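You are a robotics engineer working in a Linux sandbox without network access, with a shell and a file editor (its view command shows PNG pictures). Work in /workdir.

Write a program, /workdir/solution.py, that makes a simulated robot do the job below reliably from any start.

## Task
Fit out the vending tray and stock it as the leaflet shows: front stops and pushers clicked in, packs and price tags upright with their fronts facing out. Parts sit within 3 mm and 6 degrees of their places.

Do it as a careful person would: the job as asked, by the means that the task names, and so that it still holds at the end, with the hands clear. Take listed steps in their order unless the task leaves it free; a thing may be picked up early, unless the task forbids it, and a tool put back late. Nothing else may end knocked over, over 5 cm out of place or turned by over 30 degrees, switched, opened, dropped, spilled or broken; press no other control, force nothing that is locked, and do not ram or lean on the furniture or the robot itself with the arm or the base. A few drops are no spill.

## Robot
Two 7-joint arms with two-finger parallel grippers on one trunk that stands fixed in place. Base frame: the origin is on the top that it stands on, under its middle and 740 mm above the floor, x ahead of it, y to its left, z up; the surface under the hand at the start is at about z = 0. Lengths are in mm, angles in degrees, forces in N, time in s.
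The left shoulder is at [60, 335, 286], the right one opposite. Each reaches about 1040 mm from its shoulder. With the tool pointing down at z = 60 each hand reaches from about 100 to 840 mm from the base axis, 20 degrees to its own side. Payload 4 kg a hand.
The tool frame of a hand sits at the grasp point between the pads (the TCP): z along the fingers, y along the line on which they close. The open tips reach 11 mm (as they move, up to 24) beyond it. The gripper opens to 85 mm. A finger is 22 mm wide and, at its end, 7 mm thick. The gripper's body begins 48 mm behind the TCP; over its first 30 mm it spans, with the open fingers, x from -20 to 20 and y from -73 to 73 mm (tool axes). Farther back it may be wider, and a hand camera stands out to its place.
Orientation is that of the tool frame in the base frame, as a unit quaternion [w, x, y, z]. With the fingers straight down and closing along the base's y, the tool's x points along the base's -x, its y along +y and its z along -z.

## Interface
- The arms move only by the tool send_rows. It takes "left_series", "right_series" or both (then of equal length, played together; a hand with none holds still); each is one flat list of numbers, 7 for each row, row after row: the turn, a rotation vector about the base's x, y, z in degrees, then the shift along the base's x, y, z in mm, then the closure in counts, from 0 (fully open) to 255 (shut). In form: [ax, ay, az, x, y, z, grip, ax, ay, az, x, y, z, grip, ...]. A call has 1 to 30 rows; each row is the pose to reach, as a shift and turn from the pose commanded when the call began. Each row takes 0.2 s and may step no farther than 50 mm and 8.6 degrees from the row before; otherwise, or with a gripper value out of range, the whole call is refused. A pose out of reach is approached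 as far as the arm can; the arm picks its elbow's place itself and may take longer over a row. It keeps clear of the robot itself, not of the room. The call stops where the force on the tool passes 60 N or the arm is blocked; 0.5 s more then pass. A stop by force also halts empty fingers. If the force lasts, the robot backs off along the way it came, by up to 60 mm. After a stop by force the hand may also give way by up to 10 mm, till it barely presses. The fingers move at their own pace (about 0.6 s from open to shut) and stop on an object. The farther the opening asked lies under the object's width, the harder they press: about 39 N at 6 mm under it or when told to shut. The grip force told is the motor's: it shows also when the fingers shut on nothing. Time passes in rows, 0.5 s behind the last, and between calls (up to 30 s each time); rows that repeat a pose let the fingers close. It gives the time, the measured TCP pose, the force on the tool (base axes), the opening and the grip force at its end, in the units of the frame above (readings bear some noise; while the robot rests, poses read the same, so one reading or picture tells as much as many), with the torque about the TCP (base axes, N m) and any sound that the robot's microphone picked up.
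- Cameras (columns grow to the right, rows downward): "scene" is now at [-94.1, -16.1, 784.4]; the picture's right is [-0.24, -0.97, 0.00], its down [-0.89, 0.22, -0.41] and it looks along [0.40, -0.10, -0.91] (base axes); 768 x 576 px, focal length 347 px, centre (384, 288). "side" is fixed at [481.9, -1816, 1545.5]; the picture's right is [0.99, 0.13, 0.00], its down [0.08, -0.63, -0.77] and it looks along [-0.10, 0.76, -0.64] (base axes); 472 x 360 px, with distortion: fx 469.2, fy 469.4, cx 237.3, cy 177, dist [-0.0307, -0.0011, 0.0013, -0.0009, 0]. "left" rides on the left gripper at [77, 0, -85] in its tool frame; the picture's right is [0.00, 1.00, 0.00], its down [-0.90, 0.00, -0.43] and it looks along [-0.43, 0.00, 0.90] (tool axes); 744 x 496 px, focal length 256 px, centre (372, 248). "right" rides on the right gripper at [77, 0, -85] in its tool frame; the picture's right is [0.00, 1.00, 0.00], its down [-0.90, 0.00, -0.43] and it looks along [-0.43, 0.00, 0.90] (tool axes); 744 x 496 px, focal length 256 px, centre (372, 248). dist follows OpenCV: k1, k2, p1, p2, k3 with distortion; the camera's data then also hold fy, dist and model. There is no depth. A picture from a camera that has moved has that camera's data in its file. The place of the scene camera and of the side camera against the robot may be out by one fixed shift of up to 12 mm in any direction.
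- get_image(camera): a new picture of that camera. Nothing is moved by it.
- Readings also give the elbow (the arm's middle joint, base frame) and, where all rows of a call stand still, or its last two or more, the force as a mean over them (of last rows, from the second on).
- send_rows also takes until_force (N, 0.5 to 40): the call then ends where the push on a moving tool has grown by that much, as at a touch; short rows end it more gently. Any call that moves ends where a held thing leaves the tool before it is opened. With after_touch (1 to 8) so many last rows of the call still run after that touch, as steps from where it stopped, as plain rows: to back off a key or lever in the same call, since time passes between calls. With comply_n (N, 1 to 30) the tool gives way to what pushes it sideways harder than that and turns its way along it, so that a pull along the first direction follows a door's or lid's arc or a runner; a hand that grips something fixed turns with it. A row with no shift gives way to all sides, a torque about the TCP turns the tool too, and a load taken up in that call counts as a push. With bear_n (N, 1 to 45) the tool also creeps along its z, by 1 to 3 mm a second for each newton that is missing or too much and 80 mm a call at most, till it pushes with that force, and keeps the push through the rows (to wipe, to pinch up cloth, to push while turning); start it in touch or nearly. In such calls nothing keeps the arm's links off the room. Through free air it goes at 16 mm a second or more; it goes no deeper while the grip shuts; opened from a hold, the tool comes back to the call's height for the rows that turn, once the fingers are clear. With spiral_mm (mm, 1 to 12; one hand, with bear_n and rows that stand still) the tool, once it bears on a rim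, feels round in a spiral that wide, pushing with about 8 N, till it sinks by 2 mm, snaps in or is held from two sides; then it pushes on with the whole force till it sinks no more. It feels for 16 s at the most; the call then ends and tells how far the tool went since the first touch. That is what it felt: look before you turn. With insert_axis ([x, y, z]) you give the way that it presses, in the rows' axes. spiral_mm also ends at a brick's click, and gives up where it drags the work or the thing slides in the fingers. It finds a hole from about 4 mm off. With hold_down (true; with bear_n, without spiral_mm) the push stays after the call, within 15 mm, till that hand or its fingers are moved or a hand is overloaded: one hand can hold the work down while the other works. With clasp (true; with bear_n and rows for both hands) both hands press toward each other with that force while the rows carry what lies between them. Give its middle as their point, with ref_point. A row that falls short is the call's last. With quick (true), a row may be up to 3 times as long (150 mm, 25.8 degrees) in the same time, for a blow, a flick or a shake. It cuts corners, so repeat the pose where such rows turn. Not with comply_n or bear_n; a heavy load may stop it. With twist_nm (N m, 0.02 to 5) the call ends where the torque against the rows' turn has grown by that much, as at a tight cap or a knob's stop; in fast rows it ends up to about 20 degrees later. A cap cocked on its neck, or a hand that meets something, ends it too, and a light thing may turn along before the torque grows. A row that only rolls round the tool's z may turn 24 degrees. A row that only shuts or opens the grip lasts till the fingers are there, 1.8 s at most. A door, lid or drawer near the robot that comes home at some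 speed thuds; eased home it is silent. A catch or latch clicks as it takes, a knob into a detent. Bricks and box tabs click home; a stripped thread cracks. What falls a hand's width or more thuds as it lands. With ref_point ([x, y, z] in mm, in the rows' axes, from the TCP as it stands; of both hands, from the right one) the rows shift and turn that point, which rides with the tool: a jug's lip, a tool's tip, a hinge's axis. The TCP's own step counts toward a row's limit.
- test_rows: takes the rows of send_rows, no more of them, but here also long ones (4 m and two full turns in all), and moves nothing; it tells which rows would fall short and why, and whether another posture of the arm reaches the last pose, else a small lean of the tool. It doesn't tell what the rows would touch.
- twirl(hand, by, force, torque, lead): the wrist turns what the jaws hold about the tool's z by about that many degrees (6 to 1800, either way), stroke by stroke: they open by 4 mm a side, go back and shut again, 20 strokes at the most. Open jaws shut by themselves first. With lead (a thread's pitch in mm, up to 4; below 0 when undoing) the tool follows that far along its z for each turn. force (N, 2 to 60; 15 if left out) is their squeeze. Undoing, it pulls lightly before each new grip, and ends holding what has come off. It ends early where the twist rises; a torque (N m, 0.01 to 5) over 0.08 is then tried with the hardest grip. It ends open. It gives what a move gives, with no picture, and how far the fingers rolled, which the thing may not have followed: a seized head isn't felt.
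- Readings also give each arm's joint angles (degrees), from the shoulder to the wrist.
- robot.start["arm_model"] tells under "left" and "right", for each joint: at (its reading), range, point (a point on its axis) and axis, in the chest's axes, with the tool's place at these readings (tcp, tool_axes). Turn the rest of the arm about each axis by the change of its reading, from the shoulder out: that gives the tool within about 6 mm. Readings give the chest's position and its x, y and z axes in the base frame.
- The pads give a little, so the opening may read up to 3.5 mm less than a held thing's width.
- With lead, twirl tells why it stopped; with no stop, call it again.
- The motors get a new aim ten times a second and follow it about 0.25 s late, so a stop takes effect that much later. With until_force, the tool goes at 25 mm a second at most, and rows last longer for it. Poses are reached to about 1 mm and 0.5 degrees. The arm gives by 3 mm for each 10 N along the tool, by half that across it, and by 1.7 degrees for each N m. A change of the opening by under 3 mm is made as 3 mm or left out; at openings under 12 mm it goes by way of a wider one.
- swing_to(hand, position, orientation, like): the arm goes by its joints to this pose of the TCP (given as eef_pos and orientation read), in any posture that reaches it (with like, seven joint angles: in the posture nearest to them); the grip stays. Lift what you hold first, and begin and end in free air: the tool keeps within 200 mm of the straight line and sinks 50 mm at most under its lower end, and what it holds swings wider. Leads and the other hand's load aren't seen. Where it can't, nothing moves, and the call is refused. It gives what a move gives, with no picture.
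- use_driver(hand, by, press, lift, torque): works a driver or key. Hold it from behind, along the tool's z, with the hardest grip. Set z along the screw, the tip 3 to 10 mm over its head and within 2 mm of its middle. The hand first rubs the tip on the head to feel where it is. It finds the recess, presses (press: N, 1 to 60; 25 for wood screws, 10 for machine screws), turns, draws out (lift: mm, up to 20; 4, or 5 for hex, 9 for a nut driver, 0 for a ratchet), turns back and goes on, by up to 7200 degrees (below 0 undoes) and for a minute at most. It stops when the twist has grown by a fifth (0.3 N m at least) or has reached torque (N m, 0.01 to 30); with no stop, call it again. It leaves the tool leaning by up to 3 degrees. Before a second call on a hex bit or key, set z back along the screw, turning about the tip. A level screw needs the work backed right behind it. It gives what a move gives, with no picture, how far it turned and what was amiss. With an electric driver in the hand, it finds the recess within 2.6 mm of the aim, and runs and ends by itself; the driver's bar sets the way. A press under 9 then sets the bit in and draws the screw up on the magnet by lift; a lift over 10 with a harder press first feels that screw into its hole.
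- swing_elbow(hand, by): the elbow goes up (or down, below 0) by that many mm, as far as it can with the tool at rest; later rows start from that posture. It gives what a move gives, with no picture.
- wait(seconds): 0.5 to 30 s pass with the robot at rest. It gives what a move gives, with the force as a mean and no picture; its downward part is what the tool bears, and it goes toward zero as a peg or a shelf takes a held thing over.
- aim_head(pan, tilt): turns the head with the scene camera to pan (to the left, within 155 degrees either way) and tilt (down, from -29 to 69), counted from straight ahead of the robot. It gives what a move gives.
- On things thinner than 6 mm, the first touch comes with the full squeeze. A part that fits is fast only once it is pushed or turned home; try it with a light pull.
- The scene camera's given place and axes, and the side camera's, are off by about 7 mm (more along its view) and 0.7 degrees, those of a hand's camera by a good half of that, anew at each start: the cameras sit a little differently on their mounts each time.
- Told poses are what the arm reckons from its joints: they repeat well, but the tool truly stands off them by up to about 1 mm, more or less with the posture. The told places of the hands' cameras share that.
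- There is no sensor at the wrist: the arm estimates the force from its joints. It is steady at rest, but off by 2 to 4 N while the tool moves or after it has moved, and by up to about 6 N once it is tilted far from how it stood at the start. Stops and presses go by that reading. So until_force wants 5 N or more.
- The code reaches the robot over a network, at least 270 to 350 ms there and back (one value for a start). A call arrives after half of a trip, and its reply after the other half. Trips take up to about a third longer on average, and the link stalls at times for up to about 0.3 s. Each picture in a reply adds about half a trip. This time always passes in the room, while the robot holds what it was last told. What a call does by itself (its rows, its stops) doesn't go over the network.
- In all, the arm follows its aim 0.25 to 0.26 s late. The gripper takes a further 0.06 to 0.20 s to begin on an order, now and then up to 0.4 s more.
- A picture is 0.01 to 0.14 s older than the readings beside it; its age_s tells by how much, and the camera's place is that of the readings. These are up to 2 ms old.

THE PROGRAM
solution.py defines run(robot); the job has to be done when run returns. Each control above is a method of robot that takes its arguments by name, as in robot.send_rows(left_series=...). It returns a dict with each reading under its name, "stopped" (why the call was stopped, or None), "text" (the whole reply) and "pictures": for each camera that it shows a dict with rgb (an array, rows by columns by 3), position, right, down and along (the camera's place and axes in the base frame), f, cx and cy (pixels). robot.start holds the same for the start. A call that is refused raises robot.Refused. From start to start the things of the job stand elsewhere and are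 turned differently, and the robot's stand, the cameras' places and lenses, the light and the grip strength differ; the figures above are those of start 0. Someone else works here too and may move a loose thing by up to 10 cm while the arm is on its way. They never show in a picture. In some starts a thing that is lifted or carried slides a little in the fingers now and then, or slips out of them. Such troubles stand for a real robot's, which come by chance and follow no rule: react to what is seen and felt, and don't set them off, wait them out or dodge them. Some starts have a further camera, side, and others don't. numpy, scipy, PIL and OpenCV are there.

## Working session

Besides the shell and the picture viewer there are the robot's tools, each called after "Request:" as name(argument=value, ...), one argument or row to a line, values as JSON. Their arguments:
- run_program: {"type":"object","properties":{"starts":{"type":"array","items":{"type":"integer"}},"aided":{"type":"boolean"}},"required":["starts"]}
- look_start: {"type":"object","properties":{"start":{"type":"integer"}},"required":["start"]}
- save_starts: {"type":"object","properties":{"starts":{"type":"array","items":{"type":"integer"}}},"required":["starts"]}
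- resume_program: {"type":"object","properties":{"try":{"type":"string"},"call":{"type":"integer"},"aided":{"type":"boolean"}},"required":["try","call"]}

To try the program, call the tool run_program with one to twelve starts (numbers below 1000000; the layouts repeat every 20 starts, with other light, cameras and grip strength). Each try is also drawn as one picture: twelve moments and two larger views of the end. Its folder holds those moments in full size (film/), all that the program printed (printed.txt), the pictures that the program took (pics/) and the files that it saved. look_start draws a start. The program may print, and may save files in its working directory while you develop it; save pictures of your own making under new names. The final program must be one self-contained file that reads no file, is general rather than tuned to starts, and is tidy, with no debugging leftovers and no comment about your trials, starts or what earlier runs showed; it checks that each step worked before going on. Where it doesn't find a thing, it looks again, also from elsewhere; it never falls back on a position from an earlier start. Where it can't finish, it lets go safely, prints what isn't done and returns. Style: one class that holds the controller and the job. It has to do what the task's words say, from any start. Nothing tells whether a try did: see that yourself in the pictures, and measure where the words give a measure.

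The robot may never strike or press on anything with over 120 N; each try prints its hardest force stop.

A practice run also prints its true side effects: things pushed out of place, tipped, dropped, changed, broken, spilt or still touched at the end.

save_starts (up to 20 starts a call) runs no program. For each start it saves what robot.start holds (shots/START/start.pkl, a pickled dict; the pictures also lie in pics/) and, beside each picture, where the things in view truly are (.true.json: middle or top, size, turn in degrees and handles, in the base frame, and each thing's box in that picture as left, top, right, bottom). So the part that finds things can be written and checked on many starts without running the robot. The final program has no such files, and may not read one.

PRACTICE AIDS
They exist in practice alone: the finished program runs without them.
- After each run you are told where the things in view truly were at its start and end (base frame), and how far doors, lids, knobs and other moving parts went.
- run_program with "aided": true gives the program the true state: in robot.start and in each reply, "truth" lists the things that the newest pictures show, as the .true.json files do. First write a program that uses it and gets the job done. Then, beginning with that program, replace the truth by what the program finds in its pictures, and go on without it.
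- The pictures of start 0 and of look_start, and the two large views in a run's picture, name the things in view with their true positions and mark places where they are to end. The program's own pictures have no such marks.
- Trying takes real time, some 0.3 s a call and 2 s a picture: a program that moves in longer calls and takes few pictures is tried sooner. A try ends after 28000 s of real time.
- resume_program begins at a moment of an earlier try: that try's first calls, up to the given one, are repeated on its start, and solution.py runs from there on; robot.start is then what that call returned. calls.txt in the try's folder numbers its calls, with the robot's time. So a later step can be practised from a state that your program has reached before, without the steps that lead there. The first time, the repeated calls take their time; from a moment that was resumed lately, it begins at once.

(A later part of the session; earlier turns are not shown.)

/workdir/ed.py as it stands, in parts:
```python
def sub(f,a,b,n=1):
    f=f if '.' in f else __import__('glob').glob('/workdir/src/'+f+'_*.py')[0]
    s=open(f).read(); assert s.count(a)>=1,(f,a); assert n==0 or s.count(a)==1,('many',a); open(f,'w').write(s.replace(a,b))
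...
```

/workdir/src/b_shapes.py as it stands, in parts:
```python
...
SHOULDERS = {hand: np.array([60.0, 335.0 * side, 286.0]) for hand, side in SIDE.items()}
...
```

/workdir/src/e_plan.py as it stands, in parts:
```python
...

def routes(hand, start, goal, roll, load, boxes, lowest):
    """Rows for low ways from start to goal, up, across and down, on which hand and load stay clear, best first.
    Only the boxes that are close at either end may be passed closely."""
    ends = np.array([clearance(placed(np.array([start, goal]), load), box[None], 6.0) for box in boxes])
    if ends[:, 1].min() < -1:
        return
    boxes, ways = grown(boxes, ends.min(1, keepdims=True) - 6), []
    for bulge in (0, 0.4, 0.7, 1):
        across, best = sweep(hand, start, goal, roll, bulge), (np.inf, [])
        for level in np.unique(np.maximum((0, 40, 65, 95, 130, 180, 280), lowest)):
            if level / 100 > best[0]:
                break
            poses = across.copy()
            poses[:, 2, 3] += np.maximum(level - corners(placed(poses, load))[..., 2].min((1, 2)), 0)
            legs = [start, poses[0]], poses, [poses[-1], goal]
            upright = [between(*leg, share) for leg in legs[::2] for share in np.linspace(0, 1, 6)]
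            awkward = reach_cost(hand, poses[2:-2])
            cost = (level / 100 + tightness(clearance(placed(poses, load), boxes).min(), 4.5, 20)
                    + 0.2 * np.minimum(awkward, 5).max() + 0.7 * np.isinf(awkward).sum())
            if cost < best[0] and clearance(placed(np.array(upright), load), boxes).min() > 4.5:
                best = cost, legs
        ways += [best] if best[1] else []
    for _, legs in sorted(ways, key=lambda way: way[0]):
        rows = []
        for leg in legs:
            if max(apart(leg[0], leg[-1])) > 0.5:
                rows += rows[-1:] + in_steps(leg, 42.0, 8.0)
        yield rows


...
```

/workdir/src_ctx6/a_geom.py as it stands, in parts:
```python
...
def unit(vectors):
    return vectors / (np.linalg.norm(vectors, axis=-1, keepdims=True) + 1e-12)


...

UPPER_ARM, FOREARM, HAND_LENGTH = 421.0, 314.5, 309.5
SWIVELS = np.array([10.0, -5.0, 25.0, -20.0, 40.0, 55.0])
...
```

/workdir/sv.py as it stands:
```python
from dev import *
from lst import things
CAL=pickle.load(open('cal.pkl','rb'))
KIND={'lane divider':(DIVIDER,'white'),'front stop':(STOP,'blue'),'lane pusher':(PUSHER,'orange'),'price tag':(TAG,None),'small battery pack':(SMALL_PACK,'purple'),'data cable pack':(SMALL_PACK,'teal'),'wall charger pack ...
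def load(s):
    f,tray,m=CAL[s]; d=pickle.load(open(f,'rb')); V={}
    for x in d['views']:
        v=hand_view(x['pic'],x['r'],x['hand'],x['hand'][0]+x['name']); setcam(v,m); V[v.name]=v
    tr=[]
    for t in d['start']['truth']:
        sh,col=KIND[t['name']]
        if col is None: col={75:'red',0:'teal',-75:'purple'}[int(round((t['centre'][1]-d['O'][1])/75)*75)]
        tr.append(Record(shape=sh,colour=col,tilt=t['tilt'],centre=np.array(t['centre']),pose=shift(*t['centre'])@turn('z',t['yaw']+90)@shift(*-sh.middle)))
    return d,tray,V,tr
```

```bash
cd /workdir; sed -n 371,730p src/f_job.py
```

```text
        cost, opening = grasp_costs(hand, part, pose, boxes, rise, extras)
        return cost + self.shunning(hand, pose @ part.shape.grasps.pose), opening

    def seatings(self, part, place):
        """For each hand: the cost of each grasp at the place, and the part's pose there."""
        ways = np.array([place.pose @ flip for flip in (part.shape.alike[:1] if part.prints else part.shape.alike)])
        found = {}
        for hand in SIDE:
            costs = np.array([self.costs_at(hand, part, self.tray @ way, place.clear, (8,))[0] for way in ways])
            found[hand] = costs.min(0) + seating_costs(part), ways[costs.argmin(0)]
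        return found

    def transfer(self, part, giver, first, width, seatings):
        """The best grasp for the other hand to take the part over with, and where."""
        grasps, (x, y) = part.shape.grasps, self.tray[:2, 3]
        cost = seatings[OTHER[giver]][0] + hold_costs(part)
        which = np.argsort(cost)[:min(60, np.isfinite(cost).sum())]
        cost = cost[which] + tightness(hands_apart(first, width, grasps.pose[which], grasps.width[which]), 4, 14)
        spots = [(380, y + SIDE[giver] * 230, 190), (380, y - SIDE[giver] * 230, 190),
                 (x + 50, 0, 220), (x + 50, 0, 300)]
        best = Record(cost=np.inf)
        for k in np.argsort(cost)[:4]:
            if cost[k] + 0.5 < best.cost:
                extra, pose = meeting_place(giver, first, grasps.pose[which[k]], spots, self.obstacles(part))
                if cost[k] + extra < best.cost:
                    best = Record(cost=cost[k] + extra, grasp=which[k], meeting=pose)
        return best

    def plan(self, part, seatings, present=None):
        """The best way to pick this part up for its place, by one hand alone or to be handed over."""
        level = resting(part, part.pose, self.fixtures())
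        pose = level if apart(level, part.pose)[1] < 12 and apart(level, part.pose)[0] < 7 else part.pose
        grasps, options, picks = part.shape.grasps, [], {}
        tools = pose @ grasps.pose
        for hand in SIDE:
            cost, opening = self.costs_at(hand, part, pose, HOVER, (14, 8))
            cost += hold_costs(part) + np.linalg.norm(self.tool(hand)[:2, 3] - pose[:2, 3]) / 1000
            if hand == present:
                cost -= 0.5 * akin(tools, self.tool(hand), np.inf, 25) + 0.5 * akin(tools, self.tool(hand), 20, 12)
            picks[hand] = cost, opening
            options += [(np.min(cost + seatings[hand][0]), hand, np.argmin(cost + seatings[hand][0]), False)]
        for hand, (cost, _) in picks.items():
            left = cost.copy()
            for _ in range(10):
                k = np.argmin(left)
                if left[k] + 5 >= min(options)[0]:
                    break
                options += [(cost[k] + 4 + self.transfer(part, hand, grasps.pose[k], grasps.width[k], seatings).cost,
                             hand, k, True)]
                left[akin(tools, tools[k], 12, 13)] = np.inf
        cost, hand, k, handed = min(options)
        return Record(cost=cost, part=part, pose=pose, hand=hand, grasp=k, tool=tools[k], handed=handed,
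                      opening=picks[hand][1][k])

    # ------------------------------------------------------------ handling

    def approach(self, plan, seatings):
        """Brings a hand over a part, looking first from above everything and then from close by."""
        part, close, to_read = plan.part, False, seatings is not ANYHOW
        for _ in range(7):
            if np.isinf(plan.cost):
                raise RuntimeError(f"the {part.shape.name} cannot be grasped where it is")
            height = HOVER if close else max(HOVER, CRUISE + 25 - plan.tool[2, 3])
            self.park(OTHER[plan.hand])
            self.travel(plan.hand, raised(plan.tool, height), plan.opening, close)
            self.refresh(self.look(plan.hand), part)
            if to_read and height == HOVER and not self.missing():
                self.read_print(part)
                to_read = False
            if self.missing():
                raise RuntimeError(f"a {self.missing()[0].shape.name} is not where it was")
            plan = self.plan(part, seatings, plan.hand)
            gap, angle = apart(self.tool(plan.hand), raised(plan.tool, height))
            close = np.isfinite(plan.cost) and gap < 30 and angle < 20
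            if close and height == HOVER:
                return plan
        raise RuntimeError(f"the {part.shape.name} does not stay in one place")

    def grip(self, hand, part, k, pose):
        """Shuts the fingers on a part that stands at pose, gently on a pack, and checks the hold."""
        grasps = part.shape.grasps
        width, opening = grasps.width[k], self.gaps[hand]
        gap = self.set_gap(hand, width - 3 if part.shape in PACKS else max(width - 10, 0))
        if not max(width - 4, 1) < gap < width + 1.8 or self.state[hand + "_finger_force"] < 4:
            self.set_gap(hand, opening)
            raise RuntimeError(f"the fingers closed to {gap:.1f} mm on a {part.shape.name} {width:.0f} mm wide")
        grip = inverse(self.tool(hand)) @ pose
        nominal = inverse(grasps.pose[k])
        part.grip = shift(*(apply(grip, grasps.contact[k]) - apply(nominal, grasps.contact[k])) * (1, 0, 1)) @ nominal
        part.hand, part.width, part.grasp = hand, width, k

    def pick(self, plan, seatings):
        """Picks a part up; gives the plan as it stands after the close look."""
        plan = self.approach(plan, seatings)
        hand, grasps = plan.hand, plan.part.shape.grasps
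        self.travel(hand, raised(plan.tool, HOVER - 4), plan.opening, True)
        try:
            if grasps.depth[plan.grasp] < 8:
                self.feel(hand, raised(plan.tool, 14), 9)
                self.feel(hand, raised(plan.tool, -5), 7, 2.0)
                spare = tip_reach(grasps.width[plan.grasp]) - tip_reach(plan.opening) - 0.5
                self.glide(hand, raised(self.tool(hand), max(spare, 0)))
            else:
                self.feel(hand, plan.tool, 9, 4.0)
            if (self.tool(hand) - plan.tool)[2, 3] > 3.5:
                raise RuntimeError("the fingers met something on their way down")
            self.grip(hand, plan.part, plan.grasp, plan.pose)
        except RuntimeError:
            self.shunned.append((hand, plan.tool))
            raise
        self.glide(hand, raised(self.tool(hand), 45))
        return plan

    def hand_over(self, part, seatings):
        """Passes the held part to the other hand."""
        giver, taker, grasps, width = part.hand, OTHER[part.hand], part.shape.grasps, part.width
        way = self.transfer(part, giver, inverse(part.grip), width, seatings)
        if np.isinf(way.cost):
            raise RuntimeError(f"the {part.shape.name} cannot be handed over as it is held")
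        self.travel(giver, way.meeting @ inverse(part.grip), low=True)
        pose = self.tool(giver) @ part.grip
        goal = pose @ grasps.pose[way.grasp]
        self.travel(taker, goal @ shift(z=-60), min(grasps.width[way.grasp] + 16, 85))
        try:
            self.glide(taker, goal @ shift(z=-30))
            if self.feel(taker, goal, 9):
                raise RuntimeError("the taking hand met something")
            self.grip(taker, part, way.grasp, pose)
        except RuntimeError:
            self.glide(taker, goal @ shift(z=-80))
            raise
        self.set_gap(giver, min(width + 12, 85))
        self.glide(giver, self.tool(giver) @ shift(z=-70))
        self.park(giver)

    def let_go(self, hand):
        part = self.held(hand)
        part.hand, part.pose = None, self.tool(hand) @ part.grip
        part.last = part.pose[:3, 3]
        self.set_gap(hand, min(part.width + 8, 85))
        self.glide(hand, raised(self.tool(hand), 45))

    def put_down(self, hand):
        """Sets the held part down on a free spot of the table, upright if the grip allows it."""
        part, here = self.held(hand), self.tool(hand)
        ways = np.array([rest @ flip @ inverse(part.grip) for rest in part.shape.rests for flip in part.shape.alike])
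        depth = -corners(placed(ways, gripper_boxes(part.width)))[..., 2].min((1, 2))
        way = ways[np.argmin(lean_of(ways) + 5 * np.maximum(depth, 0) - 25 * ((ways @ part.grip)[:, 2, 2] > 0.9))]
        tools = np.array([self.bench @ shift(x, y) @ turn("z", yaw) @ way for x in range(-120, 281, 40)
                          for y in range(-520, 521, 40) for yaw in range(0, 360, 60)])
        spots = tools @ part.grip
        cost = reach_cost(hand, tools) + self.shunning(hand, tools) + 2 * ramp(spots[:, 0, 3], 340, 180)
        cost += np.linalg.norm((tools - here)[:, :2, 3], axis=1) / 400
        cost += 2 * (np.linalg.norm(spots[:, :2, 3] - part.last[:2], axis=1) < 70)
        boxes = self.obstacles(hand=hand)[1:]
        cost += tightness(clearance(placed(tools, self.load(hand)), boxes), 8, 30)
        cost += tightness(clearance(placed(spots, part.shape.boxes), boxes, 80.0), 10, 80)
        goal = tools[np.argmin(cost)]
        self.travel(hand, raised(goal, 45), low=True)
        self.feel(hand, raised(goal, -25), 7, 2.5)
        self.let_go(hand)
        part.set_aside = True

    def move_aside(self, parts):
        """Takes the first of these parts that can be grasped at all to a free spot of the table."""
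        for part in parts:
            plan = self.plan(part, ANYHOW)
            if np.isfinite(plan.cost):
                vacate(part)
                return self.put_down(self.pick(plan, ANYHOW).hand)
        raise RuntimeError("what is in the way cannot be grasped")

    def free_hands(self):
        """Lifts both hands clear and sets down what they hold; a part that is stuck is left where it is."""
        for hand in sorted(SIDE, key=lambda hand: bool(self.held(hand))):
            here = self.tool(hand)
            if here[2, 3] < 140 and self.feel(hand, raised(here, 50), 14, 5.0) and self.held(hand):
                self.let_go(hand)
            if self.held(hand):
                self.park(OTHER[hand])
                self.put_down(hand)

    # ------------------------------------------------------------ seating

    def stir(self, hand, goal):
        """Rubs the held part round a widening spiral on what it rests on; tells whether it dropped."""
        start = (self.tool(hand) - goal)[:3, 3]
        for arc in np.split(SPIRAL, 8):
            stopped = self.send(hand, [shift(*start + (spot.real, spot.imag, -3.5)) @ goal for spot in arc])
            here = (self.tool(hand) - goal)[:3, 3]
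            if here[2] < start[2] - 1.6 or stopped or self.snapped:
                self.send(hand, [shift(*here) @ goal])
                return not stopped
        self.send(hand, [shift(*start) @ goal] * 2)
        return False

    def lower(self, hand, goal, place):
        """Lowers the held part by feel; gives the height over its seat at which it comes to rest."""
        touched = self.feel(hand, raised(goal, place.entry), 8, 4.0)
        for _ in range(5):
            if not touched:
                self.feel(hand, shift(*(self.aims[hand] - goal)[:2, 3], -5) @ goal, 7, 1.5 if place.entry < 30 else 3.0)
            seated = (self.tool(hand) - goal)[2, 3] < (2.6 if place.clicks else SLIDE)
            if seated or self.snapped or not self.stir(hand, goal):
                break
            touched = False
        return (self.tool(hand) - goal)[2, 3]

    def press(self, hand):
        """Pushes down, harder step by step, until the part is heard to snap in or the fingers slide."""
        start, rest, force = self.tool(hand), self.state[hand + "_wrist_force"][2], 0.0
        for wanted in (12, 19, 26, 33, 40, 47):
            if self.snapped or (start - self.tool(hand))[2, 3] > SLIDE:
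                break
            aim = self.aims[hand]
            if self.send(hand, in_steps([aim, raised(aim, -0.45 * max(wanted - force, 1))], 3.0, 3.0)):
                break
            force = self.state[hand + "_wrist_force"][2] - rest
        self.send(hand, [shift(*(self.tool(hand) - self.aims[hand])[:3, 3]) @ self.aims[hand]])

    def confirm(self, hand, part, place):
        """Checks from a little to one side that the part just let go sits in its place."""
        here = self.tool(hand)
        inward = np.sign((self.tray - here)[:3, 3] @ here[:3, 1])
        self.travel(hand, raised(here @ shift(y=45 * inward), 20), low=True)
        view = self.look(hand)
        self.track_tray(view)
        fault = self.fault([view], part, place)
        if fault:
            self.seek([view], part, [part.pose])
            raise RuntimeError(f"the {part.shape.name} {fault}")

    def seat(self, part, place, seatings):
        """Sets the held part in its place; it is seated once it is heard to click, or seen to sit right."""
        hand, self.snapped = part.hand, False
        target = seatings[hand][1][part.grasp] @ inverse(part.grip)
        self.travel(hand, raised(self.tray @ target, place.clear), low=True)
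        self.track_tray(self.look(hand))
        goal = self.tray @ target
        self.glide(hand, raised(goal, place.clear - 2))
        if self.lower(hand, goal, place) > SLIDE and not self.snapped:
            raise RuntimeError(f"the {part.shape.name} does not go into its place")
        if place.clicks:
            self.press(hand)
            if not self.snapped:
                raise RuntimeError(f"the {part.shape.name} does not click in")
            part.place, place.part = place, part
        self.let_go(hand)
        if not place.clicks:
            self.confirm(hand, part, place)
        part.pose, part.place, place.part = self.tray @ place.pose, place, part

    # ------------------------------------------------------------ the leaflet's steps

    def loose(self):
        return [part for part in self.standing() if not part.place]

    def clear_way(self, place):
        """Moves aside what has strayed onto the tray, is in the fingers' way or stands awkwardly;
        gives the best plan for this place."""
        for _ in range(8):
            packs = [part for part in self.standing() if part.place and part.shape in PACKS]
            strays = [part for part in self.loose() if box_distance(
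                apply(part.pose, part.shape.middle) * (1, 1, 0), placed(self.tray, TRAY_BOXES[1:2])) < 1]
            if strays:
                self.move_aside(strays + by_distance(packs, strays[0].pose))
                continue
            parts = [part for part in self.loose() if (part.shape, part.colour) == (place.shape, place.colour)]
            if not parts:
                raise RuntimeError(f"no {place.colour} {place.shape.name} is to be found")
            seatings = self.seatings(parts[0], place)
            if all(np.isinf(costs).all() for costs, _ in seatings.values()):
                self.move_aside(by_distance(packs + self.loose(), self.tray @ place.pose)[:4])
                continue
            plan = min((self.plan(part, seatings) for part in parts), key=lambda plan: plan.cost)
            if plan.cost < (np.inf if plan.part.set_aside else self.plan(plan.part, ANYHOW).cost + 7.5):
                return plan, seatings
            self.move_aside([plan.part] + [part for part in by_distance(self.loose(), plan.pose)[1:4]
                                           if not part.set_aside])
        raise RuntimeError("the way cannot be cleared")

    def bring(self, place):
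        """Seats the part that is easiest to bring to this place; one whose print stays unclear is first
        set down in the open."""
        plan, seatings = self.clear_way(place)
        plan = self.pick(plan, seatings)
        if unread(plan.part) and not plan.part.set_aside:
            return self.put_down(plan.hand)
        if plan.handed:
            self.hand_over(plan.part, seatings)
        self.seat(plan.part, place, seatings)

    def attempt(self, name, step, tries):
        """Tries a step anew after each setback; tells whether it worked."""
        for _ in range(tries):
            try:
                step()
                return True
            except (RuntimeError, self.robot.Refused) as setback:
                print(f"{name}: {setback}")
                self.upset = True
        return False

    def fill(self):
        """Fills the first open place; after a setback the hands are freed and the parts found again first."""
        if self.upset or self.missing():
            self.free_hands()
            self.search()
            self.upset = False
        for place in self.open_places()[:1]:
            self.bring(place)

    def inspect(self):
        """Looks the stocked tray over; a part that two pairs of views show amiss gives up its place."""
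        suspects, used = [place for place in self.places if not place.clicks], [90.0, -90.0]
        for height in (290, 260):
            views = [view for _ in range(2) for view in self.view_of(apply(self.tray, (-40, 0, 0)), height, used, 0.4)]
            for view in views:
                self.track_tray(view)
            suspects = [place for place in suspects if views and self.fault(views, place.part, place)]
            if not suspects:
                return
        for part in [place.part for place in suspects]:
            print(f"{part.place.name}: it does not sit right")
            vacate(part)
            self.seek(views, part, [part.pose])

    def withdraw(self):
        self.free_hands()
        for hand in SIDE:
            self.park(hand)

    def open_places(self):
        return [place for place in self.places if not place.part]

    def stock(self):
        """Fills the open places in the leaflet's order; tells whether all are filled."""
        for _ in range(2 * len(self.places)):
            if not self.open_places():
                return True
            if not self.attempt(self.open_places()[0].name, self.fill, 12):
                break
        return False

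    def work(self):
        if self.attempt("Survey", self.survey, 3) and self.stock():
            self.attempt("Inspection", self.inspect, 2)
            self.stock()
        self.attempt("Withdrawing", self.withdraw, 4)
        undone = "; ".join(place.name for place in self.open_places())
        print(f"Not done: {undone}" if undone else "The tray is fitted out and stocked.")


def run(robot):
    Stocker(robot).work()
```

```bash
cd /workdir; cat ed.py; cat build.sh; python3 - <<'E'
from ed import *
sub('e','''def routes(hand''','''def drawn_in(hand, poses):
    """Tool poses moved level toward the shoulder where they would stretch the arm too far."""
    line = poses[:, :3, 3] - HAND_LENGTH * poses[:, :3, 2] - SHOULDERS[hand]
    excess = np.linalg.norm(line[:, :2], axis=1) - np.sqrt(np.maximum(STRETCH ** 2 - line[:, 2] ** 2, 0))
    poses = poses.copy()
    poses[:, :2, 3] -= unit(line[:, :2]) * np.maximum(excess, 0)[:, None]
    return poses


def routes(hand''')
sub('e','''            legs = [start, poses[0]], poses''','''            poses = drawn_in(hand, poses)
            legs = [start, poses[0]], poses''')
sub('a','UPPER_ARM, FOREARM, HAND_LENGTH = 421.0, 314.5, 309.5','UPPER_ARM, FOREARM, HAND_LENGTH, STRETCH = 421.0, 314.5, 309.5, 724.0')
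E
cat t9.py | head -150
```

```text
def sub(f,a,b,n=1):
    f=f if '.' in f else __import__('glob').glob('/workdir/src/'+f+'_*.py')[0]
    s=open(f).read(); assert s.count(a)>=1,(f,a); assert n==0 or s.count(a)==1,('many',a); open(f,'w').write(s.replace(a,b))
def fn(f,name,new):
    """replace a function or method by name"""
    import re
    f=__import__('glob').glob('/workdir/src/'+f+'_*.py')[0]; s=open(f).read()
    m=re.search(r'^( *)def '+name+r'\(.*?(?=\n+^\1\S|\n+^\S|\n*\Z)',s,re.S|re.M); assert m,name
    new=new.strip('\n')
    if new: s=s[:m.start()]+new+s[m.end():]
    else: s=s[:m.start()]+s[m.end():].lstrip('\n')
    open(f,'w').write(s)
#!/bin/bash
# build.sh            -> final file ; build.sh dev [ONLY-expr] [resume.pkl]
cd /workdir; cat src/[a-f]_*.py > solution.py
if [ "$1" = dev ]; then cat foot.py >> solution.py; echo "ONLY = ${2:-None}" >> solution.py
  if [ -n "$3" ]; then python3 -c "print('RESUME =',open('$3','rb').read())" >> solution.py; else echo "RESUME = None" >> solution.py; fi; fi
python3 -m py_compile solution.py
# kinematic dry run: perfect robot, no vision
from sv import *
def fwd(h,T):
    j,e,w=arm_postures(SHOULDERS[h],SIDE[h],T,10.); return np.degrees(np.arcsin((e-SHOULDERS[h])[:2]@unit((w-SHOULDERS[h])[:2])/UPPER_ARM)),j,e
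class Fake(Stocker):
    def send(s,h,poses,**o):
        st=s.state=dict(s.state); stop=False
        if s.held(h) and o.get('until_force'):
            p=s.held(h); low=[apply(T@p.grip,p.shape.points)[:,2].min() for T in poses]
            on=box_distance(apply(poses[-1]@p.grip,p.shape.middle)*(1,1,0),placed(s.tray,TRAY_BOXES[1:2]))<1
            floor=PLATE if on else 0
            if low[-1]<floor: poses=[raised(poses[-1],floor-low[-1])]; stop=True
        elif o.get('until_force') and not s.held(OTHER[h]):
            lo=corners(placed(poses[-1],gripper_boxes(s.gaps[h])))[...,2].min()
            if lo<0: poses=[raised(poses[-1],-lo)]; stop=True
        for T in poses:
            f,j,e=fwd(h,T); s.rows+=1
            if f<s.worst[0]: s.worst=(f,h,T[:3,3].round())
            s.j7=max(s.j7,abs(j[6]))
        st[h+'_eef_pos']=T[:3,3]; st[h+'_orientation']=np.roll(Rotation.from_matrix(T[:3,:3]).as_quat(),1); j[1]=abs(j[1]); st[h+'_joint angles']=j; st[h+'_elbow']=e
        st[h+'_finger_gap']=s.gaps[h]; st[h+'_finger_force']=20; s.aims[h]=T; return stop
    def grip(s,h,part,k,pose):
        s.gaps[h]=part.shape.grasps.width[k]; s.send(h,[s.aims[h]]); part.grip=inverse(part.shape.grasps.pose[k]); part.hand,part.width,part.grasp=h,s.gaps[h],k
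    def look(s,c): s.looks.append((c[0],*apply(s.tool(c),(77,0,-85)).round().astype(int),int(pyaw(s.tool(c)@turn('y',180))),int(fwd(c,s.tool(c))[0]))); return None
    def refresh(s,*a): pass
    def track_tray(s,*a): pass
    def fault(s,*a): return None
    def read_print(s,p): pass
    def press(s,h): s.snapped=True
    def reaches(s,h,poses):
        P=np.array(poses); j,e,w=arm_postures(SHOULDERS[h],SIDE[h],P[:,None],SWIVELS)
        d=np.linalg.norm(w[:,0]-SHOULDERS[h],axis=1); r=np.linalg.norm((w[:,0]-SHOULDERS[h])[:,:2],axis=1)
        ok=(d<734)&(d>244)&(r>110)&((np.abs(j[...,5])<116)&(np.abs(j[...,6])<174)).any(1)
        if not ok.all(): s.txt+=' short'
        return ok.all()
    def unwind(s,h):
        s.wound.discard(h); s.txt+=' UNWIND'; s.send(h,[HAVENS[h][0]])
    def travel(s,h,goal,*a,**k):
        try: Stocker.travel(s,h,goal,*a,**k)
        except RuntimeError:
            import traceback; print('NOWAY',h,traceback.extract_stack()[-2].name,s.tool(h)[:3,3].round(),goal[:3,3].round(),round(lean_of(goal)))
            pickle.dump((h,s.tool(h),goal,s.state[h+'_joint angles'][6],s.load(h),s.obstacles(hand=h)),open(f'/tmp/noway{arg}_{s.rows}.pkl','wb')); raise
    def move_aside(s,p): s.txt+=' ASIDE'; Stocker.move_aside(s,p)
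    def seat(s,part,pl,se):
        s.txt+=f' {pl.shape.name[:2]}:{part.hand[0]}'+(f'/{lean_of(part.shape.grasps.pose[part.grasp]):.0f}' if lean_of(part.shape.grasps.pose[part.grasp])>5 else ''); Stocker.seat(s,part,pl,se)
    def pick(s,plan,se):
        if plan.cost>(8.5 if plan.handed else 3.5) and se['left'][1] is not None:
            p=plan.part; k=plan.grasp; g=p.shape.grasps; T=plan.tool
            print('HIGH',p.colour,p.shape.name,p.pose[:3,3].round(),round(pyaw(p.pose)),plan.hand,'H'*plan.handed,'%.1f'%plan.cost,'reach %.1f %.1f'%tuple(reach_cost(plan.hand,np.array([T,raised(T,55)]))),'pick %.1f'%s.costs_at(plan.hand,p,plan.pose,HOVER,(14,8))[0][k],'hold %.1f'%hold_costs(p)[k],'seatgrasp %.1f total %.1f'%(seating_costs(p)[k],se[plan.hand][0][k]),'w',g.width[k],g.contact[k].round(),'any %.1f'%s.plan(p,{h:(0.,None) for h in SIDE}).cost)
        plan=Stocker.pick(s,plan,se); s.txt+=f" [{plan.hand[0]}{'H' if plan.handed else ''}{plan.cost:.1f}"+(f"/{lean_of(plan.tool):.0f}]" if lean_of(plan.tool)>12 else ']'); return plan
for arg in sys.argv[1:]:
    s=int(arg.split(':')[0])
    f,tray,m=CAL[s]; d=pickle.load(open(f,'rb')); F=pickle.load(open(f'found/found{s}.pkl','rb')); t0=time.time()
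    J=Fake(Record(start=d['start'],Refused=KeyError)); J.rows=0; J.worst=(99,); J.j7=0; J.looks=[]; J.txt=''
    for h in SIDE: J.park(h)
    M=np.eye(4); rng=np.random.default_rng(abs(hash(tuple(map(int,arg.replace(':',',').split(','))))))
    if ':' in arg: M=shift(*np.array(list(map(float,arg.split(':')[1].split(','))))-tray[:2,3])
    tray=M@tray; J.tray=tray; J.leaflet=M@F.pop(); x,y=tray[:2,3]; J.bench=shift(x,y)
    for hand,side in SIDE.items():
        used=[]
        for height, slant in ((380, 0.1), (230, 0.15), (155, 0.3), (230, 0.25)): J.view_of((x, y), height, used, slant, [hand])
        for there in (x + 100, x - 100): J.view_of((there, y + side * 280), 360, [])
    print('##',arg,tray[:2,3].round(),len(J.looks),'worst',J.worst,round(J.j7)); J.worst=(99,)
    J.bench=shift(*tray[:2,3])
    for a,b,P in F:
        p=[p for p in J.parts if p.pose is None and (p.shape.name,p.colour)==(a,b)][0]; p.pose=M@P
        if ':' in arg and p.shape not in (DIVIDER,TAG):
            for _ in range(200):
                c=shift(*apply(p.pose,p.shape.middle)[:2]); Q=shift(*rng.normal(0,10+_,2))@c@turn('z',rng.uniform(0,360))@inverse(c)@M@P
                if clearance(placed(Q,p.shape.boxes),J.obstacles(p)[1:])>12 and clearance(placed(Q,p.shape.boxes),BODY_BOXES,50.)>28: break
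            p.pose=Q
        p.last=p.pose[:3,3]; p.lead=9*(rng.random()>.1)
    for p in J.missing(): J.parts.remove(p); print('missing',p.shape.name)
    J.survey=lambda:None; J.search=lambda:None
    J.work(); print('  ',J.txt,'| worst',J.worst,'j7 %.0f'%J.j7,'rows',J.rows,f'{time.time()-t0:.0f}s',flush=True)
```

```bash
cd /workdir; export OMP_NUM_THREADS=1; ./build.sh dev; (timeout 570 python3 t9.py 10 12 17 > /tmp/o1.txt 2>&1 &); timeout 570 python3 t9.py 0 13 8:234,-150 > /tmp/o2.txt 2>&1; sleep 5; cat /tmp/o1.txt /tmp/o2.txt | grep -v ^HIGH | sed 's/np.float64//g'
```

```text
## 10 [285. -50.] 12 worst ((7.73466950847974), 'right', array([ 405., -342.,  275.])) 162
The tray is fitted out and stocked.
    [l-1.0] di:l [l-0.8] di:l [l-0.7] di:l [l-0.6] di:l [r0.6] fr:r [l3.0/30] fr:l/30 [rH6.4] fr:l [l-0.8] pu:l [l-0.8] pu:l [r-0.3] pu:r [r-0.7] pr:r [r-0.6] pr:r [l-0.7] pr:l [l-0.4] [l-0.8] sm:l [l2.5/15] [l2.6/15] sm:l/15 [l-0.8] sm:l ASIDE [l-0.7/15] [l-0.0] sm:l [r-0.8] la:r | worst ((7.90848320738948), 'left', array([350., 482., 232.])) j7 162 rows 2081 123s
## 12 [235. -50.] 12 worst ((6.896108880243249), 'right', array([ 366., -492.,  290.])) 163
The tray is fitted out and stocked.
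    [l-0.9] di:l [l-0.4/15] di:l/15 [l-0.4/15] di:l/15 [l-0.4/15] di:l/15 [r0.3] fr:r [r0.5] fr:r [rH6.3/25] fr:l [l-0.8] pu:l [l2.6/30] pu:l/30 [rH6.1/30] pu:l [r2.4/30] pr:r/30 [r0.8] pr:r [l-0.5] pr:l [l-0.7] [l-0.8] sm:l ASIDE [l-0.6/15] [l-0.4] sm:l [l-0.8] sm:l [l2.5/15] sm:l/15 [r-0.6] la:r | worst ((6.266351686793283), 'right', array([ 356., -428.,  229.])) j7 163 rows 2036 119s
## 0 [284. -99.] 12 worst ((9.10350280171224), 'right', array([318., -80., 295.])) 163
The tray is fitted out and stocked.
    [l-1.0] di:l [l-0.8] di:l [lH5.2] di:r ASIDE [l-0.8] ASIDE [r-0.8] [rH5.2] di:l [r0.0] fr:r [r0.7] fr:r [rH6.0] fr:l [l-0.8] pu:l [l-0.8] pu:l [lH7.0/30] pu:r [r-0.6] pr:r [l-0.7] [l-0.7] pr:l [rH6.2] pr:l [l0.8/15] sm:l/15 ASIDE [l-0.3/30] [r-0.3] sm:r [r0.1] sm:r [r1.8] sm:r [r-0.5] la:r | worst ((-1.0272160656631888), 'right', array([ 236., -170.,  209.])) j7 163 rows 2540 103s
## 13 [336. -50.] 12 worst ((13.51875630059017), 'right', array([ 433., -274.,  246.])) 156
The tray is fitted out and stocked.
    [l-1.0] di:l [l-1.0] di:l [l-0.5] di:l [l-1.0] di:l [r0.0] fr:r [r0.0] fr:r [r1.8] fr:r [l-0.8] pu:l [l0.1] pu:l [rH5.9/15] pu:l [l-0.7] pr:l [l-0.7] pr:l [l-0.7] pr:l [l-0.8] sm:l [l2.4/15] sm:l/15 [l-0.8] sm:l [r4.8/15] sm:r/15 [r-0.8] la:r | worst ((8.734306623660157), 'left', array([326., 336., 154.])) j7 168 rows 1716 108s
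## 8:234,-150 [ 234. -150.] 11 worst ((4.09194982213818), 'right', array([ 372., -417.,  288.])) 167
NOWAY left approach [-20. 765. 300.] [110.  64. 145.] 30
blue front stop at x -72, y 0: no clear way for the left hand
The tray is fitted out and stocked.
    [l-1.0] di:l [l-1.0] di:l [l-0.8] di:l [lH5.7] di:r [r0.9] fr:r [r4.6/30] fr:r/30 ASIDE [r-0.3/15] UNWIND [l0.6] fr:l [l-0.2] pu:l [l0.4/15] pu:l/15 ASIDE [r-0.2/30] ASIDE [r1.9/45] [rH4.9] pu:l [l-0.2] pr:l [l-0.7] pr:l [l0.3/15] pr:l/15 [r-0.7] sm:r [l2.9/15] sm:l/15 [l-0.1] sm:l ASIDE [r-0.6/15] [l16.8/45] sm:l/45 [r1.4] la:r | worst ((-3.2444733989153773), 'right', array([ 198., -195.,  176.])) j7 167 rows 2382 123s
```

```bash
cd /workdir; cat t10.py; cat t8.py; cat foot.py
```

```text
# replay of a recorded survey:  t10.py run start...
from rv import *
class Replay(Stocker):
    def next(s):
        d=s.D.pop(0); s.state=d['state']; s.pic=dict(d['pic'],rgb=cv2.imdecode(d['pic']['rgb'],1)); s.T+=d['truth'] or []; return Stocker.look(s,d['cam'])
    def park(s,h): pass
    def look(s,c): return s.next()
    def travel(s,*a): pass
    def note(s,p,f): Stocker.note(s,p,f); p.merit=f.merit
def replay(run,s):
    D=[pickle.load(open(f,'rb')) for f in sorted(glob.glob(f'runs/{run:03d}_start{s}/v*.pkl'))[:16]]
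    R=Record(start=D[0]['state'],aim_head=lambda **k:J.state,get_image=lambda camera:{'pictures':{camera:J.pic}})
    J=Replay(R); J.D=D; J.T=[]; J.survey(); return J
if __name__=='__main__':
  for s in map(int,sys.argv[2:]):
    t0=time.time(); J=replay(int(sys.argv[1]),s); txt=''
    for p in J.parts:
        txt+=f' {p.shape.name[:2]}'
        if p.pose is None: txt+=' NONE'; continue
        c=apply(p.pose,p.shape.middle); m=[t for t in J.T if np.allclose(sorted(t['size']),sorted(p.shape.size),atol=1.1) and np.linalg.norm(c-t['centre'])<16]
        txt+=f'{p.merit:.2f}'[1:]
        if not m: txt+=f'[{c[0]:.0f},{c[1]:.0f}]'; continue
        e=np.linalg.norm(c-m[0]['centre']); tilt=np.degrees(np.arccos(np.clip(p.pose[2,2],-1,1))); a=wrap(m[0]['yaw']+90-pyaw(p.pose))
        if e>3.5: txt+=f'(!{e:.0f})'
        if p.shape is not DIVIDER and (abs(tilt-m[0]['tilt'])>8 or m[0]['tilt']<3 and abs(a)>5): txt+=f'(t{tilt:.0f}/{m[0]["tilt"]} a{a:.0f} L{p.lead:.0f})'
    tg=[t['centre'] for t in J.T if t['name']=='price tag']; 
    print(s,J.tray[:2,3].round(1),'%.2f'%pyaw(J.tray),'left',len(J.D),txt,f'{time.time()-t0:.0f}s',flush=True)
    pickle.dump((J.tray,[(p.shape.name,p.colour,p.pose) for p in J.standing()],J.leaflet),open(f'found/s{s%20}.pkl','wb'))
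from rv import *
for s,ns in ((0,None),(1,None)):
    fs=sorted(glob.glob(f'runs/011_start{s}/v*.pkl'))[-2:]
    (J0,v0,T0),(J,v1,T)=map(loadf,fs); V=[v0,v1]
    for v in V: J.track_tray(v)
    for pl in J.places:
        p=pl.part; seat=J.tray@pl.pose; f=seat_fit(V,p,seat,J.standing(p),J.fixtures()); c=apply(seat,p.shape.middle)
        m=[t['centre']-c for t in T+T0 if np.linalg.norm(c-t['centre'])<12]
        print(s,pl.name,f'm{f.merit:.2f} sh{f.share:.2f} L{f.lead:.0f}',apply(f.pose-seat,p.shape.middle).round(1),'%.1f'%difference(p.shape,f.pose,seat)[1],m[0].round(1) if m else '',J.fault(V,p,pl))


# ==== development logging (not part of the final program)
import pickle as _pk, time as _tm, traceback as _tb
np.set_printoptions(precision=1, suppress=True, linewidth=200)
_LOG = open("log.txt", "w"); _N = [0]; _J = [None]
def _L(*a): print(f"{_J[0].state['clock']:6.1f}", *a, file=_LOG, flush=True)
def _d(a, b): return f"{(a - b)[:3, 3]}{turn_between(b, a)}"
def _snap(self):
    return dict(state={k: v for k, v in self.state.items() if k not in ("pictures", "arm_model")}, gaps=dict(self.gaps), mounts=self.mounts, tray=self.tray, bench=self.bench, leaflet=self.leaflet, shunned=list(self.shunned),
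                parts=[{**vars(p), "shape": p.shape.name, "place": None if not p.place else [q is p.place for q in self.places].index(True)} for p in self.parts])
def _wrap(name, after=None, before=None):
    f = getattr(Stocker, name)
    def g(self, *a, **k):
        _J[0] = self
        c = before(self, *a, **k) if before else None
        try: r = f(self, *a, **k)
        except Exception as e:
            if not getattr(e, "told", 0): e.told = 1; _L("!!", name, e)
            raise
        if after: after(self, r, c, *a, **k)
        return r
    setattr(Stocker, name, g)
def _look(self, view, c, cam):
    _N[0] += 1; view.n = _N[0]
    _pk.dump(dict(_snap(self), cam=cam, pic={**_PIC[0], "rgb": cv2.imencode(".png", _PIC[0]["rgb"])[1]}, truth=_PIC[1]), open(f"v{_N[0]:03d}.pkl", "wb"))
    p = self.held(cam) if cam in SIDE else None
    _L("look", _N[0], cam, "call", _PIC[2], np.round(self.state.get(cam + "_joint angles", [])).astype(int), *(("HELD", _true(p, self.tool(cam) @ p.grip)) if p else ()))
def _send(self, r, c, hand, poses, **k):
    s = self.state; t = [l[:200] for l in s["text"].split("\n") if not l.startswith(("left_", "right_", "chest", "head", "clock", "left joints", "right joints", "stopped in"))]
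    _L("  ", hand[0], len(poses), k.get("until_force", ""), "STOP " + s["stopped"][10:75] if s["stopped"] else "", np.array(s[hand + "_eef_pos"]), "e", _d(self.tool(hand), poses[-1]), "F", np.array(s[hand + "_wrist_force"]), "g", s[hand + "_finger_gap"], s[hand + "_finger_force"], *t)
def _true(part, pose=None):
    pose = part.pose if pose is None else pose
    c = apply(pose, part.shape.middle)
    m = [t for t in _PIC[1] or [] if np.allclose(sorted(t["size"]), sorted(part.shape.size), atol=1.1) and np.linalg.norm(c - t["centre"]) < 25]
    m.sort(key=lambda t: np.linalg.norm(c - t["centre"]))
    return f"true-est {m[0]['centre'] - c} yaw {wrap(m[0]['yaw'] + 90 - np.degrees(np.arctan2(pose[1, 0], pose[0, 0]))):.0f} tilt {m[0]['tilt']}" if m else ""
def _note(self, r, c, part, f):
    _L("    note", part.colour, part.shape.name, apply(part.pose, part.shape.middle), f"t{np.degrees(np.arccos(np.clip(part.pose[2, 2], -1, 1))):.0f} m{f.merit:.2f} sh{f.share:.2f} L{f.lead:.0f}", _true(part))
_PIC = [None, None, 0, ""]
_wrap("look", _look); _wrap("send", _send); _wrap("note", _note)
_wrap("track_tray", lambda s, r, c, v: _L("  tray", _d(s.tray, c), "same" if c is s.tray else ""), lambda s, v: s.tray)
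_wrap("plan", lambda s, r, c, *a: _L("  plan", r.hand, f"{r.cost:.1f}", "handed" if r.handed else "", r.tool[:3, 3], f"lean {lean_of(r.tool):.0f} open {r.opening:.0f} cpu {_tm.process_time() - c:.1f}"), lambda *a: _tm.process_time())
_wrap("survey", lambda s, r, c: _L("survey", s.tray[:2, 3], f"{heading(s.tray, DIVIDER):.2f} {heading(s.bench, DIVIDER):.2f}", s.bench[:2, 3], s.leaflet[:2, 3], {k: (m[:3, 3], turn_between(np.eye(4), m)) for k, m in s.mounts.items()}, "missing", [p.shape.name for p in s.missing()]))
_sf = seat_fit
def seat_fit(views, part, seat, *a):
    f = _sf(views, part, seat, *a)
    _L("  FIT", part.colour, part.shape.name, f"m{f.merit:.2f} sh{f.share:.2f} L{f.lead:.0f}", apply(f.pose - seat, part.shape.middle), f"{difference(part.shape, f.pose, seat)[1]:.1f}", _true(part, seat)); return f
_wrap("stir", lambda s, r, c, h, g: _L("  STIR", r, c[0], "->", (s.tool(h) - g)[:3, 3], f"{s.state['clock'] - c[1]:.0f}s"), lambda s, h, g: ((s.tool(h) - g)[:3, 3], s.state["clock"]))
_wrap("lower", lambda s, r, c, h, g, p: _L("  LOW", (s.tool(h) - g)[:3, 3]))
_wrap("seat", lambda s, r, c, p, pl, se: _L("OK", pl.name))
def _fill(s):
    _L("== fill", [p.name for p in s.open_places()[:1]], "call", _PIC[2]); _pk.dump(_snap(s), open(f"c{_PIC[2]:04d}.pkl", "wb"))
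_wrap("fill", None, _fill)
for _n in ("hand_over", "free_hands", "search", "put_down", "press", "move_aside", "unwind", "inspect", "withdraw", "view_of"): _wrap(_n, None, lambda s, *a, _n=_n: _L("-", _n))
_wrap("reaches", lambda s, r, c, h, p: _L("  test", h[0], len(p), p[-1][:3, 3], _PIC[3][:150]) if not r or _N[0] < 1 else None)
_wrap("pick"); _wrap("bring")
class _Proxy:
    def __init__(s, r): s._r = r; s.start = r.start; s.Refused = r.Refused
    def __getattr__(s, n):
        def g(**k):
            _PIC[2] += 1; r = getattr(s._r, n)(**k)
            if n == "get_image": _PIC[:2] = r["pictures"][k["camera"]], r.get("truth")
            if n == "test_rows": _PIC[3] = r["text"]
            return r
        return g
def restore(job, c):
    S = {x.name: x for x in (DIVIDER, STOP, PUSHER, TAG, SMALL_PACK, LARGE_PACK)}
    for k in ("gaps", "mounts", "tray", "bench", "leaflet", "shunned"): setattr(job, k, c[k])
    for p, q in zip(job.parts, c["parts"]):
        vars(p).update(q, shape=S[q["shape"]], place=None if q["place"] is None else job.places[q["place"]])
        if p.place: p.place.part = p
def run(robot):
    job = Stocker(_Proxy(robot)); _J[0] = job
    if RESUME:
        restore(job, _pk.loads(RESUME)); job.survey = lambda: None
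    if ONLY: job.open_places = lambda: [job.places[k] for k in ONLY if not job.places[k].part]; job.inspect = lambda: None
    try: job.work()
    except Exception: print(_tb.format_exc()[-300:]); _L(_tb.format_exc())
    print("cpu", round(_tm.process_time()), "clock", job.state["clock"])
```

```bash
cd /workdir; export OMP_NUM_THREADS=1; grep -rhi "fall short\|would reach\|all rows" runs/00[1-7]*/printed.txt | cut -c1-300 | sort | uniq -c | sort -rn | head -8; cat rv.py; timeout 400 python3 t10.py 13 28 2>&1 | tail -5
```

```text
      1 {'stopped': None, 'text': 'right hand would fall short: row 1, 2 (row 1: joint 4 at its end (1 is at the shoulder); short by 291.0 mm and 0.0 degrees; no clear posture reaches the last pose from here)', 'right hand would fall short': 'row 1, 2 (row 1: joint 4 at its end (1 is at the shoulder); short
from dev import *
SH={x.name:x for x in (DIVIDER,STOP,PUSHER,TAG,SMALL_PACK,LARGE_PACK)}
def restore(job,c):
    for k in ("gaps","mounts","tray","bench","leaflet","shunned"): setattr(job,k,c[k])
    for p,q in zip(job.parts,c["parts"]):
        vars(p).update(q,shape=SH[q["shape"]],place=None if q["place"] is None else job.places[q["place"]])
        if p.place: p.place.part=p
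def loadf(f):
    d=pickle.load(open(f,'rb'))
    if 'pic' not in d:
        J=Stocker(Record(start=d['state'])); restore(J,d); return J
    pic=dict(d['pic'],rgb=cv2.imdecode(d['pic']['rgb'],1))
    J=Stocker(Record(start=d['state'],get_image=lambda camera:{'pictures':{camera:pic}})); restore(J,d)
    v=J.look(d['cam']); v.raw=pic['rgb']; v.file=f; return J,v,d['truth']
def load(run,s,n): return loadf(f'/workdir/runs/{run:03d}_start{s}/v{n:03d}.pkl')
def overlay(J,v,s=2,tray=None):
    im=big(v,s)
    for p in J.parts:
        if p.hand: draw_part(im,v,p,J.tool(p.hand)@p.grip,s,(0,0,255))
        elif p.pose is not None: draw_part(im,v,p,p.pose,s)
    return im
if __name__=='__main__':
    run,s=map(int,sys.argv[1:3]); ims=[]
    for n in sys.argv[3:]:
        J,v,t=load(run,s,int(n.rstrip('r'))); z=2 if len(sys.argv)==4 else 1
        ims.append(big(v,z) if n.endswith('r') else overlay(J,v,z))
    sheet(ims,min(2,len(ims)))
28 [335.   49.9] -0.07 left 3  la.78 sm.74 sm.67(t0/0 a6 L0) sm.68 sm.79 pr.77 pr.73 pr.72 pu.93[209,-297] pu.92 pu.91 di.90 di.89 di.80 di.83 fr.98 fr.01[272,344] fr.88 29s
```

```bash
cd /workdir; ./build.sh dev "[0]"
```

```text
(no output)
```

Request:
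run_program(
  starts=[28],
  aided=true,
)

```text
start 28: the program ran to its end; ended at 255 s after 119 calls; force stops 0; side effects: none; picture: runs/014_start28/film.png
truly, at the start (base frame, mm): lane divider middle [401.0, 402.0, 2.0], turned 87.0 degrees; lane divider middle [398.0, 327.0, 24.0], turned -90.0 degrees; lane divider middle [398.0, 293.0, 24.0], turned -90.0 degrees; lane divider middle [398.0, 259.0, 24.0], turned -90.0 degrees; price tag middle [463.0, -25.0, 20.0], turned -90.0 degrees; small battery pack middle [202.0, -166.0, 37.0], turned -120.0 degrees; small battery pack middle [286.0, -185.0, 37.0], turned -90.0 degrees; price tag middle [463.0, 125.0, 20.0], turned -90.0 degrees; wall charger pack middle [424.0, -213.0, 53.0], turned -84.0 degrees; price tag middle [463.0, 50.0, 20.0], turned -90.0 degrees; data cable pack middle [335.0, -162.0, 37.0], turned -88.0 degrees; data cable pack middle [342.0, -257.0, 37.0], turned -106.0 degrees; front stop middle [208.0, 252.0, 15.0], turned -80.0 degrees; lane pusher middle [367.0, 462.0, 25.0], turned -87.0 degrees; front stop middle [154.0, 297.0, 15.0], turned -112.0 degrees; lane pusher middle [435.0, 445.0, 25.0], turned -86.0 degrees
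truly, at the end (base frame, mm): lane divider middle [401.0, 402.0, 2.0], turned 87.0 degrees; lane divider middle [398.0, 327.0, 24.0], turned -90.0 degrees; lane divider middle [398.0, 293.0, 24.0], turned -90.0 degrees; lane divider middle [327.0, -50.0, 32.0], turned -90.0 degrees; price tag middle [463.0, -25.0, 20.0], turned -90.0 degrees; small battery pack middle [202.0, -166.0, 37.0], turned -120.0 degrees; small battery pack middle [286.0, -185.0, 37.0], turned -90.0 degrees; price tag middle [463.0, 125.0, 20.0], turned -90.0 degrees; wall charger pack middle [424.0, -213.0, 53.0], turned -84.0 degrees; price tag middle [463.0, 50.0, 20.0], turned -90.0 degrees; data cable pack middle [335.0, -162.0, 37.0], turned -88.0 degrees; data cable pack middle [342.0, -257.0, 37.0], turned -106.0 degrees; front stop middle [208.0, 252.0, 15.0], turned -80.0 degrees; lane pusher middle [367.0, 462.0, 25.0], turned -87.0 degrees; front stop middle [154.0, 297.0, 15.0], turned -112.0 degrees; lane pusher middle [435.0, 445.0, 25.0], turned -86.0 degrees
Survey: no clear way for the right hand
Survey: no clear way for the right hand
The tray is fitted out and stocked.
cpu 47 clock 254.5
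```

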